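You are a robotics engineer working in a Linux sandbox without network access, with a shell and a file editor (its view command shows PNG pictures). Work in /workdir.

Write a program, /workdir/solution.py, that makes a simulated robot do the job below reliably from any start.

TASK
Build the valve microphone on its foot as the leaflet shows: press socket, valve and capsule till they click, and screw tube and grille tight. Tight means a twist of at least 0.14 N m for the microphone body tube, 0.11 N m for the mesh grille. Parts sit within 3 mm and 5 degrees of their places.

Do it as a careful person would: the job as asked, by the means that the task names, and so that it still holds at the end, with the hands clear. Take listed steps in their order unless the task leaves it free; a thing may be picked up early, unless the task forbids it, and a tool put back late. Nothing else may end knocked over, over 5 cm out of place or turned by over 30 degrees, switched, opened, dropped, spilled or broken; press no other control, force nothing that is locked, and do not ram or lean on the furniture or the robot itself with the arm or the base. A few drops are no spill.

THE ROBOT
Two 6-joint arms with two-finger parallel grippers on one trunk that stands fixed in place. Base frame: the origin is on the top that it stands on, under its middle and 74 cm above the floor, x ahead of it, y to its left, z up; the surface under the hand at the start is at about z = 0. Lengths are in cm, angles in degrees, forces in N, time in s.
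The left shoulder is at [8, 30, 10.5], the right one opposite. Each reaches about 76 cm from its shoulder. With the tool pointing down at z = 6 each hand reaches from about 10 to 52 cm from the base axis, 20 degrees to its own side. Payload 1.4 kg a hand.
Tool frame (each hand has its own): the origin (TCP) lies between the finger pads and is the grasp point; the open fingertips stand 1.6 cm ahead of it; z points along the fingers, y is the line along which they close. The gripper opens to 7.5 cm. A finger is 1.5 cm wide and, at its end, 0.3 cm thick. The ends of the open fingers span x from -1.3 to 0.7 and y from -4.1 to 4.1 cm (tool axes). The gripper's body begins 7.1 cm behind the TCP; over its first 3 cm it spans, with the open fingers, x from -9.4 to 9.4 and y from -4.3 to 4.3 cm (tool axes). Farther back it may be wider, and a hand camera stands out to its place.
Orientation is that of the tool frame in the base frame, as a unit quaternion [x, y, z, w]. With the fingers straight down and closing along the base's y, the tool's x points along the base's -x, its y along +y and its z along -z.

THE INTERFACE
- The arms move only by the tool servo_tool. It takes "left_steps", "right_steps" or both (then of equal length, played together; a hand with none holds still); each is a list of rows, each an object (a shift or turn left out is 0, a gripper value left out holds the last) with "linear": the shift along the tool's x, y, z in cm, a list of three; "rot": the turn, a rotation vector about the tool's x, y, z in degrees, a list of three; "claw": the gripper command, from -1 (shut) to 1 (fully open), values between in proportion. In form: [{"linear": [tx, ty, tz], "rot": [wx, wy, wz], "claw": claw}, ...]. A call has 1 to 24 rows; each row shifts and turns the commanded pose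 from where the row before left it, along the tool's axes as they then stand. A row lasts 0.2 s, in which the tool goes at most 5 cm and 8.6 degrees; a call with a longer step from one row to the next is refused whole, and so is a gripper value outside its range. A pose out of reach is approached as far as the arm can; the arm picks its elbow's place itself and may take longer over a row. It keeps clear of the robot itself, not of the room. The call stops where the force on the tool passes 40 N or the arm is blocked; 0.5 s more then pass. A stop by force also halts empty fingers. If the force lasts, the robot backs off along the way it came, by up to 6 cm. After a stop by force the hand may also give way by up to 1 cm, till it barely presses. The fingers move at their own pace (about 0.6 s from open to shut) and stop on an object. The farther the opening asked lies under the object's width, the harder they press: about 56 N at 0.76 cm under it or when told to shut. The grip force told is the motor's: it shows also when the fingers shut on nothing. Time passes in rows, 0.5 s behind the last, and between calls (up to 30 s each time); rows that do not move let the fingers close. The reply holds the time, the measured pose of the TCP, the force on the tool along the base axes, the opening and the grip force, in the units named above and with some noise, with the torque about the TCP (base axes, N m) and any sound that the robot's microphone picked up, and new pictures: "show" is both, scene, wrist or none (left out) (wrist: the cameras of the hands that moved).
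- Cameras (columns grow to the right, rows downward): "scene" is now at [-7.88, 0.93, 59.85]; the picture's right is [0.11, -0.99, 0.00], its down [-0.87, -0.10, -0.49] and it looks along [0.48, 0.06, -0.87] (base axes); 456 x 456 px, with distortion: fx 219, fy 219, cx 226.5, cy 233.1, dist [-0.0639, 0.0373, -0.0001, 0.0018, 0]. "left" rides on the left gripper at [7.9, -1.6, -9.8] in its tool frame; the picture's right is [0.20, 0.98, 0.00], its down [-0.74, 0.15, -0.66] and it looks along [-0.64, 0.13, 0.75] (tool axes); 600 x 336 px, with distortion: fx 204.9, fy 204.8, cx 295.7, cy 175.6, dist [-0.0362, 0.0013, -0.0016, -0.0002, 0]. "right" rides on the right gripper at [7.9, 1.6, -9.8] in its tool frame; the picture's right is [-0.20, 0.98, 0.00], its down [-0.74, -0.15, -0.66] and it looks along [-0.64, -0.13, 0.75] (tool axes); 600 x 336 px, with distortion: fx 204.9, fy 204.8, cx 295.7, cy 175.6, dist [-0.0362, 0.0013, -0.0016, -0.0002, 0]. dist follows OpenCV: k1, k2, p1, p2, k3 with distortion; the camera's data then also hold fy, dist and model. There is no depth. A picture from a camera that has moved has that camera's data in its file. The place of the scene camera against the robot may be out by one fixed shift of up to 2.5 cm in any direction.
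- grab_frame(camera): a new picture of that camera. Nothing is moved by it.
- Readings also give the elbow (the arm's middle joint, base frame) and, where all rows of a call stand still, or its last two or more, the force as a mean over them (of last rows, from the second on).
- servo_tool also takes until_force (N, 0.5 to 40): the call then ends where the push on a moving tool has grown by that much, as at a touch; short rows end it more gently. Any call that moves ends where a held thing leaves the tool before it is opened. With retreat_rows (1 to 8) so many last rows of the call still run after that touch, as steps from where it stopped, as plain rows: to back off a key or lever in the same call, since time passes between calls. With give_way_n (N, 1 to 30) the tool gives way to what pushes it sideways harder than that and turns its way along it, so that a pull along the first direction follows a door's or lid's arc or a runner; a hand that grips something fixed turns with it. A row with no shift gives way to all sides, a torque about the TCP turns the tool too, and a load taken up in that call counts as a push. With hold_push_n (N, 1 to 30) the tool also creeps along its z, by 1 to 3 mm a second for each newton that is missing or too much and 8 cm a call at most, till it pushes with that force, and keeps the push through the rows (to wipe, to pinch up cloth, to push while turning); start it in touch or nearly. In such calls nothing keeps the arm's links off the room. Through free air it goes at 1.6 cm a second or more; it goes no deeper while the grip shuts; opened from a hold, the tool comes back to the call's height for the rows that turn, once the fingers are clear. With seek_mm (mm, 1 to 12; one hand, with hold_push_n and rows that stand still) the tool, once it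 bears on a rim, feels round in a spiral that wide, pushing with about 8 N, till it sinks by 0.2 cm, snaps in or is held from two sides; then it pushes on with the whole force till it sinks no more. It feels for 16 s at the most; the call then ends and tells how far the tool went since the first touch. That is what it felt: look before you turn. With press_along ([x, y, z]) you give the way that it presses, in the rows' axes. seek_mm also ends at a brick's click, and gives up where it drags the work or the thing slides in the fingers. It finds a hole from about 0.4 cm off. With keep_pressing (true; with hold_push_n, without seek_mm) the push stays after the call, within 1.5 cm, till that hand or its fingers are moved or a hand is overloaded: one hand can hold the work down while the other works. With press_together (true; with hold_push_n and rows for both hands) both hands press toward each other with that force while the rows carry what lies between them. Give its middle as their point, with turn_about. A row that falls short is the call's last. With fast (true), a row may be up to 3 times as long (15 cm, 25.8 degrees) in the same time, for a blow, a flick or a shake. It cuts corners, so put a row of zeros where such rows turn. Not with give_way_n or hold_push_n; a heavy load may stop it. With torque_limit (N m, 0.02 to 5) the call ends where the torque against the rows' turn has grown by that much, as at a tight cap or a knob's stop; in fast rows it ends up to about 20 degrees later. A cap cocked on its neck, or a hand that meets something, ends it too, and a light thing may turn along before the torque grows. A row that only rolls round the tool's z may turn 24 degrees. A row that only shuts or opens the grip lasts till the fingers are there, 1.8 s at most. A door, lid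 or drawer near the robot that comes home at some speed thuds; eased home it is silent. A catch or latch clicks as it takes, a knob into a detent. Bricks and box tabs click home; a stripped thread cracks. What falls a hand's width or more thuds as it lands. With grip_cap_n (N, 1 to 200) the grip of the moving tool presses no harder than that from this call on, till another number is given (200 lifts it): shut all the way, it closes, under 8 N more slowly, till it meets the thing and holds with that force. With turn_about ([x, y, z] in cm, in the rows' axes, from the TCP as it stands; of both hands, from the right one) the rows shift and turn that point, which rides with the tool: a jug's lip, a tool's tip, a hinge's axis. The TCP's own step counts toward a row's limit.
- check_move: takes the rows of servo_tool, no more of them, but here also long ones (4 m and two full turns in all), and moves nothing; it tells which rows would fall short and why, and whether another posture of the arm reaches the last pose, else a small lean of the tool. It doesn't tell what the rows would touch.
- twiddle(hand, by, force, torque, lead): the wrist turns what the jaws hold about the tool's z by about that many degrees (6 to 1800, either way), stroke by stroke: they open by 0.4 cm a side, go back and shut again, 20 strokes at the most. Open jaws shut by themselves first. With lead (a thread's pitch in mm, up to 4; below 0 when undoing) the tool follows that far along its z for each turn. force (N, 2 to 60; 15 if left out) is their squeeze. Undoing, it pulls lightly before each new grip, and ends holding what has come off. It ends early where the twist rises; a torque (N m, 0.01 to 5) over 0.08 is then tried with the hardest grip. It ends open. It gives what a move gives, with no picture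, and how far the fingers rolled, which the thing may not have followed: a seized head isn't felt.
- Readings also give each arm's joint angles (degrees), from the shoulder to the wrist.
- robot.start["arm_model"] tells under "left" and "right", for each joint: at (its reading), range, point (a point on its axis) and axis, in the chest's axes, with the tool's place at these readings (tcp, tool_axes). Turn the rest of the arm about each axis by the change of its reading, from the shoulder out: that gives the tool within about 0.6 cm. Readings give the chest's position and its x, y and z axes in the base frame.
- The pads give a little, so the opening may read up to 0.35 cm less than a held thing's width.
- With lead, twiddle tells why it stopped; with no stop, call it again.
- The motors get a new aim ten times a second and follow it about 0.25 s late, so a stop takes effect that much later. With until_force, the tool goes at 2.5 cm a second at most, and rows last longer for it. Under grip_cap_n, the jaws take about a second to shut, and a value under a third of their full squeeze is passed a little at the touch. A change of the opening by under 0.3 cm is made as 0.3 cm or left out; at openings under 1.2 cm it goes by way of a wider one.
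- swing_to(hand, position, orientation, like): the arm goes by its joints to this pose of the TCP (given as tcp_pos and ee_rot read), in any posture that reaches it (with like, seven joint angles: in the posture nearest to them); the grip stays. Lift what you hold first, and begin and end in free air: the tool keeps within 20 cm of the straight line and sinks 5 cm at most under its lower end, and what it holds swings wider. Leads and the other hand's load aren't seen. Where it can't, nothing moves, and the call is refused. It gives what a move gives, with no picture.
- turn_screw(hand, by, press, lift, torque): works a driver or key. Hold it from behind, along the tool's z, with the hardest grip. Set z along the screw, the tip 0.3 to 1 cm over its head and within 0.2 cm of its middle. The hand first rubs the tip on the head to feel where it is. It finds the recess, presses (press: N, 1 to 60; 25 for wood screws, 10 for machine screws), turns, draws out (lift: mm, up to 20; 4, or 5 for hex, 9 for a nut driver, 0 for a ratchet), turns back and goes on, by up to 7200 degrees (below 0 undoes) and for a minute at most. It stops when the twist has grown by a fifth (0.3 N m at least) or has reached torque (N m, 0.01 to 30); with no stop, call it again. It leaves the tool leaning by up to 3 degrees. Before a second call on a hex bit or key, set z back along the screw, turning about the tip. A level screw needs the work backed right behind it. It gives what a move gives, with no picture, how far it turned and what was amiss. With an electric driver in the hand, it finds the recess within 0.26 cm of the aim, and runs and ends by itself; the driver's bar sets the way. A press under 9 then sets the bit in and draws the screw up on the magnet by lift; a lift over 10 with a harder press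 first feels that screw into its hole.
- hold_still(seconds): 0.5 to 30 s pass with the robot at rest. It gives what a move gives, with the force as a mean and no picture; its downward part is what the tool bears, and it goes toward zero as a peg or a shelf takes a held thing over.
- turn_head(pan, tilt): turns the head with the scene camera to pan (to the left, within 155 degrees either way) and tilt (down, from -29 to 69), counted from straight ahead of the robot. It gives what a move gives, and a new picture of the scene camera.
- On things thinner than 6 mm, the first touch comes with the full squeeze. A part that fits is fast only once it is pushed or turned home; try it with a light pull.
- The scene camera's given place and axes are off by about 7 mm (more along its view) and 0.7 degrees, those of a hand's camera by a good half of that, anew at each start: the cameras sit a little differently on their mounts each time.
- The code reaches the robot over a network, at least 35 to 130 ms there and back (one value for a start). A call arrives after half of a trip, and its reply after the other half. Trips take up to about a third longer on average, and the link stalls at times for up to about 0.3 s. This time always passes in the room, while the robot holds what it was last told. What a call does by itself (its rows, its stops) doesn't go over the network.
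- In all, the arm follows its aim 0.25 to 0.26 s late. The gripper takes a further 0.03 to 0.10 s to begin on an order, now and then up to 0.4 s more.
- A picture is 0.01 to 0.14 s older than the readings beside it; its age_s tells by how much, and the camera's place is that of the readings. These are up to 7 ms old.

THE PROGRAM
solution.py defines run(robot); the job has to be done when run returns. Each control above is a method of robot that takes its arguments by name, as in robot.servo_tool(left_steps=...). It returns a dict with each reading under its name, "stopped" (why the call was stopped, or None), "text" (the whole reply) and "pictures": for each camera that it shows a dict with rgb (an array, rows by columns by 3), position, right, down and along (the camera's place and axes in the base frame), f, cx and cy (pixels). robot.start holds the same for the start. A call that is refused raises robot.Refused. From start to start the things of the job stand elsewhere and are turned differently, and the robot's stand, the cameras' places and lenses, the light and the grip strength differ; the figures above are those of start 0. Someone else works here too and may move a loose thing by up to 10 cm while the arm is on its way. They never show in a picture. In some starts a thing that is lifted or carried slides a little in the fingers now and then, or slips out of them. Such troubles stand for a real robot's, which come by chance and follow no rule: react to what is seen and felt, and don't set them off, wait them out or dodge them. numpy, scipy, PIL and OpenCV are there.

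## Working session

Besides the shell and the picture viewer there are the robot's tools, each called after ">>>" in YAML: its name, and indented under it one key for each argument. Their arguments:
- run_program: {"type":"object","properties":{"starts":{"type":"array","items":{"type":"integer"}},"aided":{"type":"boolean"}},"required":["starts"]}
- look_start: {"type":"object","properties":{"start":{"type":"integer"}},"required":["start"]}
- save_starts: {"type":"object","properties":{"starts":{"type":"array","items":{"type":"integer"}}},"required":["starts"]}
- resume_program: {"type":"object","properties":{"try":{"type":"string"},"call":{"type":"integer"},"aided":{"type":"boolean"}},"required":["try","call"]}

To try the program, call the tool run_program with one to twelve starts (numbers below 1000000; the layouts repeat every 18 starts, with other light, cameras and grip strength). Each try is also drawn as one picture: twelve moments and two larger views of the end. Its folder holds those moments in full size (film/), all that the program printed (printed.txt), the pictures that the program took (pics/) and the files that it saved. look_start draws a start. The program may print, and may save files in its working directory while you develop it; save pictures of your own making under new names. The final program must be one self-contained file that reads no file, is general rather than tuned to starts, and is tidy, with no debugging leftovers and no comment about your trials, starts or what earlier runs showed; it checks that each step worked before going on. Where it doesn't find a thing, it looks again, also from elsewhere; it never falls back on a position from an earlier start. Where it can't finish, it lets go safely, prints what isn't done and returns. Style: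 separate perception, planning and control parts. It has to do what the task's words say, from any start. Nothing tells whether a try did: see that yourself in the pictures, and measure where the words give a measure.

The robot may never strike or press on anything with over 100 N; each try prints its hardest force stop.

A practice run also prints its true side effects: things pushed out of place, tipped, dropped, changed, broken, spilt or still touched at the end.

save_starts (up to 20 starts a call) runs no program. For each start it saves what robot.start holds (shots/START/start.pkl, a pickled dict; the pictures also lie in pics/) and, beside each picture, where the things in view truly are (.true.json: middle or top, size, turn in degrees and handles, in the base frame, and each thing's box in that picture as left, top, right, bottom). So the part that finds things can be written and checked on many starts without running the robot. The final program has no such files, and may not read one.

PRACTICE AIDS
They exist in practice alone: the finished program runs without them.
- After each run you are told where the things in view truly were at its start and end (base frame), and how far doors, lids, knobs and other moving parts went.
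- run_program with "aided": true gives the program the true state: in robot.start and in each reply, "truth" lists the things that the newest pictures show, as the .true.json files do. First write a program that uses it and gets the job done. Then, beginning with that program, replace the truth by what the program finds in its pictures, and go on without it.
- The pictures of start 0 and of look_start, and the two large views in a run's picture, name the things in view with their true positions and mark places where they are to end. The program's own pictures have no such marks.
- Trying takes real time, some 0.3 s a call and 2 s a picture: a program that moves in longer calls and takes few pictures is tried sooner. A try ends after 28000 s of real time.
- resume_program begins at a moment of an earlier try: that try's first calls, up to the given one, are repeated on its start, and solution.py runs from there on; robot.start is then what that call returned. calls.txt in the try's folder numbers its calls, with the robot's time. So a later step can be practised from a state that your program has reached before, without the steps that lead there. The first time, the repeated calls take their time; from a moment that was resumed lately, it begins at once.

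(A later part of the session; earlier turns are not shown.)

```bash
cd /workdir/dev/src && cat f_plan.py f_plan2.py b_things.py b_things2.py
```

```text
# ======================================================================================================
# Planning: clearance and paths
# ======================================================================================================

PARKED = np.array([-35.0, -12, 90, 75, 90, 0])
RAISED = np.array([0.0, -10, 92, 80, 90, 0])
CLEAR = 1.8
ARRIVAL = 1.5


class Room:
    """What one hand has to keep clear of, with its fingers at some opening and with what it carries.

    To stay high, it also keeps out of the whole space in which parts may stand.
    """

    def __init__(self, scene, hand, width, load=None, leave_out=(), other_at=None, high=False):
        self.arm, self.scene, self.high, self.laden = hand.arm, scene, high, load is not None
        self.points = finger_points(width) if load is None else np.vstack([finger_points(width), load])
        self.cylinders = [cylinder for part in scene.standing() if part not in leave_out for cylinder in part.cylinders()]
        self.cylinders.append((apply(scene.board, RING_PLACE), Z, RING.radius, RING.length))
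        other = hand.other
        self.cylinders += [(scene.origin, Z, 6.5, 70), (other.arm.base, Z, 7.2, 28)]
        posture = other.posture if other_at is None else other_at
        middles, radii = other.arm.balls(posture)
        fingers = apply(other.arm.forward(posture), finger_points(other.width)[::3])
        self.other_arm = Balls(np.vstack([middles[0], fingers]), np.r_[radii, np.ones(len(fingers))] + 1.5)

    def _distance(self, points):
        on_board = apply(inv(self.scene.board), points)
        distances = [points[..., 2], box_distance(on_board, pose(), BOARD_HALF + Z * BOARD_TOP)]
        distances += [fixture.distance(on_board) for fixture in (LEAFLET, BESIDE_BOARD)]
        distances += [cylinder_distance(points, *cylinder) for cylinder in self.cylinders]
        return np.min(distances, axis=0)

    def _gaps(self, postures):
        """For each posture, the least gap to the things, and that to the kit's space if the hand is to stay high.

        All but the fingers and the load are given an allowance.
        """
        postures = np.atleast_2d(postures)
        points = carried(self.arm.forward(postures), self.points)
        middles, radii = self.arm.balls(postures)
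        own_base = cylinder_distance(middles[:, 11:], self.arm.base, Z, 5.8, 21) - radii[11:]
        bulk = np.minimum(self._distance(middles), self.other_arm.distance(middles)) - radii
        fine = np.minimum(self._distance(points).min(1), self.other_arm.distance(points[:, ::3]).min(1))
        gaps = [np.minimum(fine, np.minimum(bulk.min(1), own_base.min(1)) - 0.6)]
        if self.high:
            fine, bulk = (KIT_SPACE.distance(apply(inv(self.scene.board), some)) for some in (points, middles))
            gaps.append(np.minimum(fine.min(1), (bulk - radii).min(1) - 0.6))
        return np.column_stack(gaps)

    def clearance(self, postures):
        return self._gaps(postures).min(1)

    def passable(self, start, end, margin):
        """Whether the straight way between two postures keeps the margin, or at least that of its ends."""
        line = np.linspace(start, end, int(np.abs(end - start).max() / 2) + 3)
        if len(line) > 12 and self.clearance(line[3:-3:4]).min() < -3:
            return False
        gaps, growth = self._gaps(line), 0.1 * np.arange(len(line))[:, None] - 0.15
        return bool((gaps >= np.minimum(gaps[0] + growth, gaps[-1] + growth[::-1]).clip(None, margin)).all())

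    def route(self, start, goal, rng, margin=CLEAR):
        """Postures from start to goal with a free straight way between each two, or None."""
        if self.passable(start, goal, margin):
            return [start, goal]
        trees = [[start]], [[goal]]
        for attempt in range(260):
            grown, met = trees[attempt % 2], trees[1 - attempt % 2]
            way = grown[rng.integers(len(grown)) if attempt > 30 else 0]
            spread = min(3 + attempt / 6, 22) * np.array([1, 0.7, 0.7, 1.2, 1, 1.5])
            step = rng.uniform(0, 0.4) * (met[0][0] - way[-1]) + rng.normal(0, spread) + rng.uniform() * np.array([0, -12, -22, 0, 0, 0])
            via = np.clip(way[-1] + step, self.arm.limits[:, 0] + 3, self.arm.limits[:, 1] - 3)
            if self.clearance(via)[0] < margin or not self.passable(way[-1], via, margin):
                continue
            grown.append(way + [via])
            for rest in [met[0]] + sorted(met[1:], key=lambda other: norm(other[-1] - via))[:3]:
                if self.passable(via, rest[-1], margin):
                    joined = grown[-1] + rest[::-1]
                    joined = self._shortened(joined[::-1] if attempt % 2 else joined, margin)
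                    return self._lowered(joined, rng, margin + 0.7) if self.laden else joined
        return None

    def _shortened(self, way, margin):
        for skip in range(len(way) - 1, 1, -1):
            for first in range(len(way) - skip):
                if self.passable(way[first], way[first + skip], margin):
                    return self._shortened(way[:first + 1] + way[first + skip:], margin)
        return way

    def _lowered(self, way, rng, margin):
        """The way with its corners moved for as long as that makes it lower and shorter, and leaves it clear."""
        def cost(*corners):
            line = np.vstack([np.linspace(start, end, 6) for start, end in zip(corners, corners[1:])])
            return (self.arm.forward(line)[1:, 2, 3] ** 2) @ norm(np.diff(line, axis=0))

        for index in list(range(1, len(way) - 1)) * 60:
            before, via, after = way[index - 1:index + 2]
            trial = via + rng.uniform(0, 0.3) * (before + rng.uniform() * (after - before) - via) + rng.normal(0, 2, 6)
            if (cost(before, trial, after) < cost(before, via, after) and self.arm.room(trial) > 3
                    and self.clearance(trial)[0] > margin
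                    and self.passable(before, trial, margin) and self.passable(trial, after, margin)):
                way[index] = trial
        return way

    def way_out(self, posture, height=0):
        """A straight move, as a pose in the tool's axes, into free air and above some height.

        The fingers stay in their own planes, so that they slide off whatever lies between them.
        """
        T, gap = self.arm.forward(posture), self.clearance(posture)[0]
        slants, turns = np.array(list(itertools.product(range(-75, 76, 15), (0, -2.5, 2.5)))).T
        twists = np.hstack([rot(np.outer(slants, Y)) @ -Z @ T[:3, :3].T, np.outer(turns, T[:3, 1])])
        costs, postures, found = 0.1 * np.abs(turns) + 0.002 * np.abs(slants), posture, []
        for step in range(15):
            tools = np.array([nudged(T, step * twist) for twist in twists])
            postures, reach = self.arm.inverse(tools, postures)
            gaps = self.clearance(postures)
            if step:
                possible = (reach > min(self.arm.room(posture), 2) - 0.5) & (gaps > min(gap, 0.5) - 0.15)
                costs += np.where(possible, 0.1 / gaps.clip(0.15, CLEAR) + 0.2 / reach.clip(1), np.inf)
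            lowest = carried(tools, self.points)[..., 2].min(1)
            totals = costs + 3 * (CLEAR + 0.2 - gaps).clip(0) + 0.5 * (height - lowest).clip(0)
            found.append((totals.min(), inv(T) @ tools[totals.argmin()]))
            if min(total for total, _ in found) <= costs.min():
                break
        return min(found, key=lambda entry: entry[0])[1]


def pointing(yaw, pitch):
    """The tool turned from straight down so that its camera looks toward the yaw, its fingers pitched that way."""
    return rot([0, 0, yaw]) @ rot([0, -pitch, 0]) @ DOWN


def random_sights(hand, spots, rng, count):
    """Random postures, the rays from the hand's camera to the spots at each, and whether these lie in the picture."""
    postures = rng.uniform([-50, -25, 50, -10, 55, -110], [85, 30, 140, 86, 125, 110], (count, 6))
    cameras = hand.arm.forward(postures) @ hand.mount
    seen = carried(np.linalg.inv(cameras), spots)
    return postures, spots - cameras[:, None, :3, 3], (np.abs(seen[..., :2]) < seen[..., 2:] * [1.25, 0.72]).all(-1)


def best_sight(hand, rooms, postures, spots, shown, wanted, blockers=()):
    """Of the postures that are free in the rooms, the one that shows most of what is wanted, and what it shows."""
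    ranked = np.argsort(-shown @ wanted)[:1000]
    for room in rooms:
        ranked = ranked[room.clearance(postures[ranked]) > 2.2][:60] if len(ranked) else ranked
    if not len(ranked):
        return None, np.zeros(len(spots))
    fingers, shown = Fingers(Guess(pose()), hand.width), shown[ranked]
    for row, T in zip(shown, hand.arm.forward(postures[ranked])):
        row *= ~fingers.hides(apply(inv(T), spots), hand.mount[:3, 3])
        for blocker in blockers:
            row *= ~blocker.hides(spots, apply(T, hand.mount[:3, 3]))
    best = np.argmax(shown @ wanted)
    return postures[ranked[best]], shown[best]


def view_from_above(scene, hand, spots, wanted, rng):
    """The posture whose camera best shows the spots that are still wanted, and how well it shows each of them."""
    postures, rays, framed = random_sights(hand, spots, rng, 4000)
    shown = framed * np.minimum(24 / norm(rays), 1) ** 2 * np.minimum(-1.3 * unit(rays)[..., 2], 1)
    return best_sight(hand, [Room(scene, hand, hand.width, other_at=PARKED, high=True)], postures, spots, shown, wanted)


def view_from_beside(scene, part, rng):
    """A posture for the free hand that shows a part going onto the foot, from across the view of the holding hand."""
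    holder, hand, (high, *_) = part.bearer, part.bearer.other, part.fit.mouths
    heights = np.linspace(min(part.fit.mouths) - 2, high + ARRIVAL + 2, 8)
    ahead = unit(apply(scene.foot.T, Z * high) - (holder.T @ holder.mount)[:3, 3])
    spots = np.vstack([apply(scene.foot.T, np.outer(heights, Z)) + side * part.solid.radius * ahead for side in (-1, 1)])
    postures, rays, framed = random_sights(hand, spots, rng, 30000)
    shown = framed * np.minimum(17 / norm(rays), 1) * (1 - (unit(rays) @ ahead) ** 2) * (1.2 - unit(rays)[..., 2] ** 2)
    seated = holder.arm.inverse(shifted(holder.T, -Z * (high + ARRIVAL - part.fit.seat)), holder.posture)[0][0]
    rooms = [Room(scene, hand, hand.width, other_at=posture, high=True) for posture in (holder.posture, seated)]
    blockers = bulk_of(holder.arm, holder.posture, holder.width)
    return best_sight(hand, rooms, postures, spots, shown, np.ones(len(spots)), blockers)[0]
# ======================================================================================================
# Planning: holds and transfers
# ======================================================================================================

FULL_OPENING = 7.5
LIFT = 2.5
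SPINS = np.array([pose(rotation=rot([0, 0, angle])) for angle in range(0, 360, 10)])

# Ways to open the fingers round a part: how much wider than it, how far askew to it, and what that costs.
TAKING_STYLES = ((2.0, 0, 0), (1.1, 0, 0.5), (2.9, 30, 1.0), (2.9, -30, 1.0))

# A hold's grasp is the part's pose in the tool. A transfer with no goal ends on the foot.
Hold = collections.namedtuple("Hold", "score part hand grasp opening posture")
Transfer = collections.namedtuple("Transfer", "score hold goal")


def best_plan(plans):
    return max((plan for plan in plans if plan and plan.score > -np.inf), key=lambda plan: plan.score, default=None)


def opening_for(part, slack=2.0):
    return min(part.fit.width + slack, FULL_OPENING)


def grasp_of(part, pitch, up):
    """The part's pose in the tool, with the fingers pitched so much from its axis, which points so much up.

    Unless it stands upright, the fingertips reach past its axis by a set amount, however they slant.
    """
    R, depth, hold = pointing(0, pitch).T, 0.9, part.fit.hold[bool(up < 0.6)]
    if up < 0.6:
        down, bite = unit(Z - R[:, 2] * R[2, 2]), min(part.fit.width / 2 - 0.4, part.fit.width / 4 + 0.15)
        depth = ((FINGERTIP @ down).max() - bite) / max(down[2], 0.3)
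    if up < -0.6:
        depth += max((FINGERTIP @ R[:, 2]).max() - depth * R[2, 2] + hold + 0.45 - part.solid.length, 0) / R[2, 2]
    return pose(Z * depth - R[:, 2] * hold, R)


def levelled(T):
    """The pose of a lying part, spun so that its y is level."""
    return spun_to(T, np.cross(Z, T[:3, 2])) if is_lying(T) else T


def centred(part, grasp):
    """The grasp once the closing fingers have brought the part's axis midway between them."""
    contact = apply(grasp, Z * part.fit.hold[bool(part.T[2, 2] < 0.6)])
    return shifted(turned_about(grasp, contact, turn_between(grasp[:3, 2], grasp[:3, 2] * [1, 0, 1])), -Y * contact[1])


def load_points(part):
    """Points round the bulk of a held part, in the tool's axes."""
    ring = np.array([heading(angle) for angle in range(0, 360, 45)])
    return apply(part.local, np.vstack([ring * radius + Z * height for radius, low, high in part.solid.bulk
                                        for height in np.linspace(low, high, int((high - low) / 2.5) + 2)]))


def aligned(tool, held, position, axis):
    """The tool's pose, turned as little as may be, that puts the held part at the position and along the axis."""
    T = tool @ held
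    return pose(position, rot(turn_between(T[:3, 2], axis)) @ T[:3, :3]) @ inv(held)


def rated(room, tools, lift, allowance):
    """Rates tool poses by reach and clearance, as they are and lifted. Also gives the postures for both."""
    good = np.flatnonzero(tools[:, 2, 2] < -0.15)
    postures, reach, gaps = np.zeros((2, len(tools), 6)), np.full(len(tools), 20.0), np.ones(len(tools))
    for raised in (0, 1):
        if len(good):
            seeds = postures[0, good] if raised else None
            postures[raised, good], spare = room.arm.inverse(pose(Z * lift * raised) @ tools[good], seeds)
            reach[good] = np.minimum(reach[good], spare)
            good = good[spare > 2]
        if len(good):
            gaps[good] = np.minimum(gaps[good], room.clearance(postures[raised, good]) + allowance)
            good = good[gaps[good] > 0.12]
    scores = np.full(len(tools), -np.inf)
    scores[good] = -4 / reach[good] - 0.15 / gaps[good] - 0.3 * (postures[0, good, 5] / 110) ** 2
    return scores, postures[0], postures[1]


def level_hold(tools, lying):
    """Whether each tool comes from above, its fingers side by side if the part lies."""
    return (tools[:, 2, 2] < -0.5) & (np.abs(tools[:, 2, 1]) < (0.18 if lying else 1))


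class Planner:
    """Chooses holds and places.

    So that a plan that failed is not simply repeated, chance blurs the scores a little, and a hand that keeps
    missing a part is rated lower for it.
    """

    def __init__(self, scene, rng):
        self.scene, self.rng, self.chance, self.misses = scene, rng, 0.0, collections.Counter()

    def _rated(self, hand, opening, leave_out, tools, lift):
        room = Room(self.scene, hand, opening, leave_out=leave_out, other_at=PARKED)
        scores, *postures = rated(room, tools, lift, 0.3 * leave_out[0].held)
        scores += self.chance * self.rng.normal(size=len(scores)) - 0.2 * max(self.misses[leave_out[0], hand] - 1, 0)
        return (scores, *postures)

    def takes(self, part, without=None):
        """The best hold on the part for each hand, pitch and opening, the best first."""
        if part.held:
            return [Hold(0, part, part.bearer, part.local, None, None)]
        holds, lying = [], is_lying(part.T)
        for hand, pitch in itertools.product(self.scene.hands, range(-144, 145, 8)):
            square = levelled(part.T) @ np.linalg.inv(grasp_of(part, pitch, part.T[2, 2]) @ SPINS)
            square = square[level_hold(square, lying)]
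            for slack, skew, cost in TAKING_STYLES if len(square) else ():
                if skew and not (lying and part.name == "valve"):
                    break
                tools = turned_about(pose(), apply(part.T, Z * part.fit.hold[lying]), Z * skew) @ square
                opening = opening_for(part, slack)
                scores, postures, _ = self._rated(hand, opening, [part, without], tools, LIFT)
                best = scores.argmax()
                holds.append(Hold(scores[best] - cost, part, hand, inv(tools[best]) @ part.T, opening, postures[best]))
                if scores[best] > -1:
                    break
        return sorted((hold for hold in holds if hold.score > -np.inf), key=lambda hold: -hold.score)

    def arrival(self, part, hand, grasp, goal):
        """How well a part so held can be put at the goal, or else on the foot, and the posture just above it."""
        onto_foot, lift = goal is None, LIFT
        if onto_foot:
            goal, lift = self.scene.foot.T @ pose(Z * part.fit.seat), max(part.fit.mouths) + ARRIVAL - part.fit.seat
        tools = levelled(goal) @ SPINS @ inv(spun_to(grasp, Y))
        tools = tools[level_hold(tools, True)] if is_lying(goal) else tools
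        if not len(tools):
            return -np.inf, None
        scores, _, arrivals = self._rated(hand, opening_for(part, 1.0), [part], tools, lift)
        pitch = np.degrees(np.arctan2(-grasp[0, 2], -grasp[2, 2]))
        awkward = ((pitch - 12) / 70) ** 2 + (pitch < -10) if onto_foot else 0
        return scores.max() - awkward, arrivals[scores.argmax()]

    def _transfer(self, holds, goal):
        best = None
        for hold in holds:
            if best is None or hold.score - 0.35 > best.score:
                score = hold.score + self.arrival(hold.part, hold.hand, centred(hold.part, hold.grasp), goal)[0]
                best = best_plan([best, Transfer(score, hold, goal)])
        return best

    def _resting_places(self, part, lying):
        """Poses for the part on the board, well clear of the other things, with a score for how clear they are."""
        board, radius, length = self.scene.board, part.solid.radius, part.solid.length
        spots = apply(board, [(x, y, BOARD_TOP) for x in range(-8, 9, 2) for y in range(-28, 29, 2)])
        if lying:
            places = np.array([along(spot + Z * radius - heading(yaw) * length / 2, heading(yaw))
                               for spot in spots for yaw in range(0, 360, 20)])
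        else:
            places = np.array([pose(spot) for spot in spots])
        core = carried(places, np.linspace(0 * Z, length * Z, 5))
        cylinders = Room(self.scene, self.scene.hands[0], 0, leave_out=[part]).cylinders
        gaps = np.min([cylinder_distance(core, *cylinder).min(1) for cylinder in cylinders], axis=0) - radius
        gaps = np.minimum(gaps, (FELT_HALF[:2] - np.abs(apply(inv(board), core)[..., :2])).min((1, 2)) - 0.5)
        places, gaps = places[gaps > 1.5], gaps[gaps > 1.5]
        return places, -2 / gaps.clip(0, 5) - 0.01 * norm(places[:, :3, 3] - part.T[:3, 3])

    def _to_one_of(self, holds, places, merits):
        """A transfer to the best of the places that the holds can serve, and that place's index."""
        tried, found = [], []
        for index in np.argsort(-merits)[:(merits > -np.inf).sum()]:
            if all(norm(difference(places[index], other) / [5, 5, 5, 30, 30, 30]) > 1 for other in tried):
                tried.append(places[index])
                plan = self._transfer(holds, places[index])
                found += [(plan.score + merits[index], plan, index)] if plan else []
                if len(tried) >= (8 if found else 40):
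                    break
        return max(found, key=lambda entry: entry[0])[1:] if found else (None, None)

    def _relay(self, part, holds):
        """A transfer that lays the part down where it can be taken well for the foot, scored as that second take."""
        plans = []
        for lying in (True, False) if part.name != "valve" else (True,):
            places, merits = self._resting_places(part, lying)
            seconds = np.full(len(places), -np.inf)
            for hand, pitch in itertools.product(self.scene.hands, (48, 56, 64) if lying else (16, 32)):
                grasp = grasp_of(part, pitch, 1 - lying)
                score = self.arrival(part, hand, grasp, None)[0]
                if score > -np.inf and len(places):
                    turns = [bearing(-T[2] if lying else T[:3, 3] - hand.arm.base) for T in places]
                    tools = places @ np.array([pose(rotation=rot(turn * Z)) for turn in turns]) @ inv(grasp)
                    seconds = np.maximum(seconds, score + self._rated(hand, opening_for(part), [part], tools, LIFT)[0])
            plan, index = self._to_one_of(holds, places, seconds + merits)
            plans.append(plan and plan._replace(score=seconds[index] + min(plan.score + 2.5, 0)))
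        return best_plan(plans)

    def stow(self, part, away_from=None):
        """A transfer of the part to any free place."""
        holds, plans = self.takes(part), []
        for lying in (True, False) if part.name != "valve" else (True,):
            places, merits = self._resting_places(part, lying)
            if away_from and away_from.known:
                merits = np.where(norm(carried(places, Z[None] * part.solid.length / 2)[:, 0] - away_from.middle) > 13, merits, -np.inf)
            plan = self._to_one_of(holds, places, merits)[0]
            plans.append(plan and plan._replace(score=plan.score - lying))
        return best_plan(plans)

    def fetch(self, part):
        """The next transfer toward getting the part onto the foot: straight there, by a stop, or of a part in its way."""
        holds = self.takes(part)
        direct = self._transfer(holds, None)
        if direct and direct.score > -2.5 - 3 * self.chance:
            return direct
        relay = self._relay(part, holds) if holds else None
        best = best_plan([direct, relay and relay._replace(score=relay.score - 0.7)])
        if part.held or (best and best.score > -3.5):
            return best
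        loose = [other for other in self.scene.standing() if other.fit and not other.done and other is not part]
        for other in sorted(loose, key=lambda other: norm(other.middle - part.middle))[:3]:
            freed = self.takes(part, other)
            if freed and (not holds or freed[0].score > holds[0].score + 0.5):
                return self.stow(other, part) or best
        return best

    def stroke(self, part):
        """The best hold from above for turning a part on the foot clockwise, and how far one stroke can go."""
        found = []
        for hand, pitch in itertools.product(self.scene.hands, range(0, 41, 8)):
            grasps, opening = grasp_of(part, pitch, 1) @ SPINS, opening_for(part)
            scores, postures, _ = self._rated(hand, opening, [part], part.T @ np.linalg.inv(grasps), 0.5)
            joined = np.abs(np.roll(postures, -1, 0) - postures).max(1) < 25
            for first, count in itertools.product(range(len(grasps)), (4, 6, 9, 12)):
                span = (first + np.arange(count + 1)) % len(grasps)
                if joined[span[:-1]].all() and scores[span].min() > -np.inf:
                    score = scores[span].min() + count / 8 - pitch / 25
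                    found.append((Hold(score, part, hand, grasps[first], opening, postures[first]), 10 * count))
        return max(found, key=lambda entry: entry[0].score, default=(None, 0))

    def push(self, part):
        """The best way to set the fingertips a little over the crown of a part, to press it home."""
        holds, (crown, opening) = [], part.fit.crown
        for hand, pitch in itertools.product(self.scene.hands, range(0, 49, 8)):
            R = pointing(0, pitch).T
            grasps = pose([0.55 if pitch else 0.1, 0, 1.6] - R[:, 2] * (crown + 0.6), R) @ SPINS
            scores, postures, _ = self._rated(hand, opening, [part], part.T @ np.linalg.inv(grasps), 0.5)
            best = scores.argmax()
            holds.append(Hold(scores[best] - pitch / 25, part, hand, grasps[best], opening, postures[best]))
        return best_plan(holds)
BOARD_TOP = 1.1
BOARD_HALF = np.array([12.5, 33.0, 0])
FELT_HALF = np.array([12.16, 32.69, 0])
RING_PLACE = np.array([-4.97, 13.02, BOARD_TOP])
TABLE_HALF = np.array([31.0, 57.0])

# In the board's frame: the lettering on the felt, and the spaces left to the leaflet, to other things and to the parts.
LETTERING = box([-12.2, -8.5, 0], [-10.2, 8.5, 1.2])
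LEAFLET = Convex([(x, y, z) for y in (-27, 33) for x, z in ((13.2, 0), (22.8, 27), (60, 27), (60, 0))])
BESIDE_BOARD = box([-13, 34.5, 0], [25, 70, 9])
KIT_HEIGHT = 12
KIT_SPACE = box([-19, -35, 0], [14, 35, KIT_HEIGHT])

RING = Solid((1.0, 0, 0.5, "white"), (1.41, 0, 0.8, "white"), (1.41, 0.5, 1, "white"), (1.0, 0.5, 1, "white"),
             (1.0, 0, 0, None))
SOLIDS = {
    "foot": Solid((0, 0, 0, "iron"), (5.74, 0, 0.6, "iron"), (5.74, 1.12, 0.6, "iron"), (2.33, 1.8, 0.3, "steel"),
                  (2.33, 2.84, 0.5, "steel"), (1.95, 2.84, 0.7, "brass"), (1.95, 4.08, 1, "brass"),
                  (1.43, 4.08, 1, "brass"), (1.43, 3.05, 0.7, "steel"), (0, 3.05, 0, None)),
    "transformer": Solid((0, 0, 0, "can"), (1.28, 0, 0.5, "can"), (1.28, 0.77, 1, "red"), (1.28, 1.97, 1, "can"),
                         (1.28, 2.63, 0.6, "can"), (1.2, 2.79, 0.8, "can"), (0, 2.79, 0, None)),
    "socket": Solid((0, 0, 0, "white"), (1.75, 0, 1, "white"), (1.75, 1.11, 0.6, "white"), (1.3, 1.2, 0.4, "white"),
                    (1.3, 1.76, 1, "white"), (0.85, 1.76, 1, "white"), (0.85, 1.1, 0.3, "white"), (0, 1.1, 0, None)),
    "valve": Solid((0, 0.65, 0, "black"), (1.0, 0.65, 1, "glass"), (1.0, 4.15, 0, "glass"), (0.95, 4.3, 0.5, "mirror"),
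                   (0.8, 4.6, 0, "mirror"), (0.3, 4.87, 0, "mirror"), (0, 4.9, 0, None),
                   inside=Solid((0, 1.13, 0, None), (0.97, 1.13, 0.7, None), (0.59, 1.14, 0.5, None),
                                (0.59, 3.8, 0, None), (0.97, 3.81, 0.7, None), (0, 3.82, 0, None))),
    "tube": Solid((1.37, 9.3, 0, None), (2.18, 9.3, 0, None), (2.18, 0, 0.7, "satin"), (2.35, 0, 1, "satin"),
                  (2.35, 1.21, 1, "band"), (2.35, 1.69, 1, "satin"), (2.35, 9.54, 1, "brass"), (1.97, 9.54, 0.6, "brass"),
                  (1.97, 10.28, 0.8, "brass"), (1.37, 10.28, 1, "brass"), (1.37, 9.3, 0, None)),
    "capsule": Solid((0, 0, 0, "black"), (1.25, 0, 1, "black"), (1.25, 0.87, 0, "brass"), (1.62, 0.87, 1, "brass"),
                     (1.62, 2.12, 0.7, "brass"), (1.56, 2.22, 0.3, "brass"), (1.25, 2.22, 1, "brass"),
                     (0, 2.22, 0, None)),
    "grille": Solid((0, 0, 0, "steel"), (2.34, 0, 0.5, "steel"), (2.33, 1.2, 0.5, "steel"), (2.31, 3.6, 0.6, "steel"),
                    (2.22, 4.0, 0, "steel"), (1.87, 4.45, 0, "steel"), (1.44, 4.68, 0, "steel"), (0, 4.73, 0, None)),
    "foam": Solid((0, 0, 0, "orange"), (2.88, 0, 1, "orange"), (2.88, 4.27, 0, "orange"), (2.26, 5.08, 0, "orange"),
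                  (1.47, 5.43, 0, "orange"), (0, 5.5, 0, None)),
}

# A finger in the tool's axes, y counted outward from its pad: its outline as the hand's camera sees it, and its bulk.
FINGER_OUTLINE = np.array([(0.67, 2.41, -5.29), (0.73, 2.1, -4.61), (0.72, 0.69, -1.18), (0.7, 0.44, 0.3),
                           (0.68, 0.24, 1.53), (0.66, 0, 1.59), (-0.41, 0, 1.65), (-1.21, 0, 0.8), (-1.86, 0, 0),
                           (-2.53, 0, -1), (-3.23, 0, -2), (-4.06, 0, -3.2)])
FINGER_POINTS = np.array([(x, y, z) for z, back, thick in (
    (1.6, -0.5, 0.3), (0.8, -1.25, 0.4), (0, -1.9, 0.5), (-1.2, -2.8, 0.75), (-2.2, -3.6, 1.15), (-3.2, -4.6, 1.55),
    (-4.4, -6.6, 2.1), (-5.4, -9.0, 2.45), (-7.2, -9.4, 2.5))
    for x in np.linspace(back, 0.7, int((0.7 - back) / 1.7) + 2) for y in (0, thick)])
FINGERTIP = FINGER_POINTS[FINGER_POINTS[:, 2] > 0]
PAD = Convex(np.vstack([FINGER_POINTS, FINGER_POINTS * [1, -1, 1]]))
HAND_BALLS = np.array([(x, y, -8.3, 1.4) for x in (-8, -5.6, -3.2, -0.7) for y in (-3, 0, 3)]
                      + [(-4.4, 0, z, 3.1) for z in (-10.5, -13, -15.5, -18)]
                      + [(-8, 0, -11, 1.6), (1, 0, -12, 1.0), (3.5, 0, -12, 1.0), (6, 0, -11.8, 1.2)])
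CAMERA_BALL = np.array([8.5, -1.6, -10.5, 2.2])
# How the parts go on, in the leaflet's order. Heights are those of a part's underside over the foot's.
#   mouths: where it meets what is built, and how closely it has to be aimed there
#   rest, seat: where its own weight takes it, and where it is home
#   hold: where on its axis it is held when it stands and when it lies
#   width, grip: the fingers' opening and force on it; a part with no force is soft and is held by the opening alone
#   press: the most force that it is pressed with; crown: the height and opening at which fingertips can bear on it
#   clicks: whether it clicks home; twist: the torque at which it is tight
Fit = collections.namedtuple("Fit", "mouths rest seat hold width grip press crown clicks twist",
                             defaults=(0, None, False, 0))
FITS = {
    "transformer": Fit({4.08: 0.05}, 3.17, 3.17, (2.15, 1.9), 2.56, 30, 8, (2.79, 1.0)),
    "socket": Fit({5.97: 0.05}, 5.9, 5.24, (1.15, 0.7), 3.5, 50, 26, (1.76, 1.8), clicks=True),
    "valve": Fit({7.0: 0.05}, 6.7, 6.4, (3.2, 2.8), 2.05, 38, 28, (4.8, 0.9), clicks=True),
    "tube": Fit({11.7: 0.4, 7.0: 0.15, 4.08: 0.05}, 3.79, 3.14, (7.5, 5.8), 4.66, 45, twist=0.14),
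    "capsule": Fit({13.42: 0.05}, 12.8, 12.7, (2.25, 1.5), 3.26, 200, 28, (2.22, 2.5), clicks=True),
    "grille": Fit({14.95: 0.2, 13.45: 0.05}, 13.35, 12.73, (2.4, 2.2), 4.66, 40, twist=0.11),
    "foam": Fit({17.45: 0.2, 16.95: 0.1}, 13.8, 13.8, (3.5, 3.0), 5.76, 0, 8, (5.5, 1.0)),
}
```

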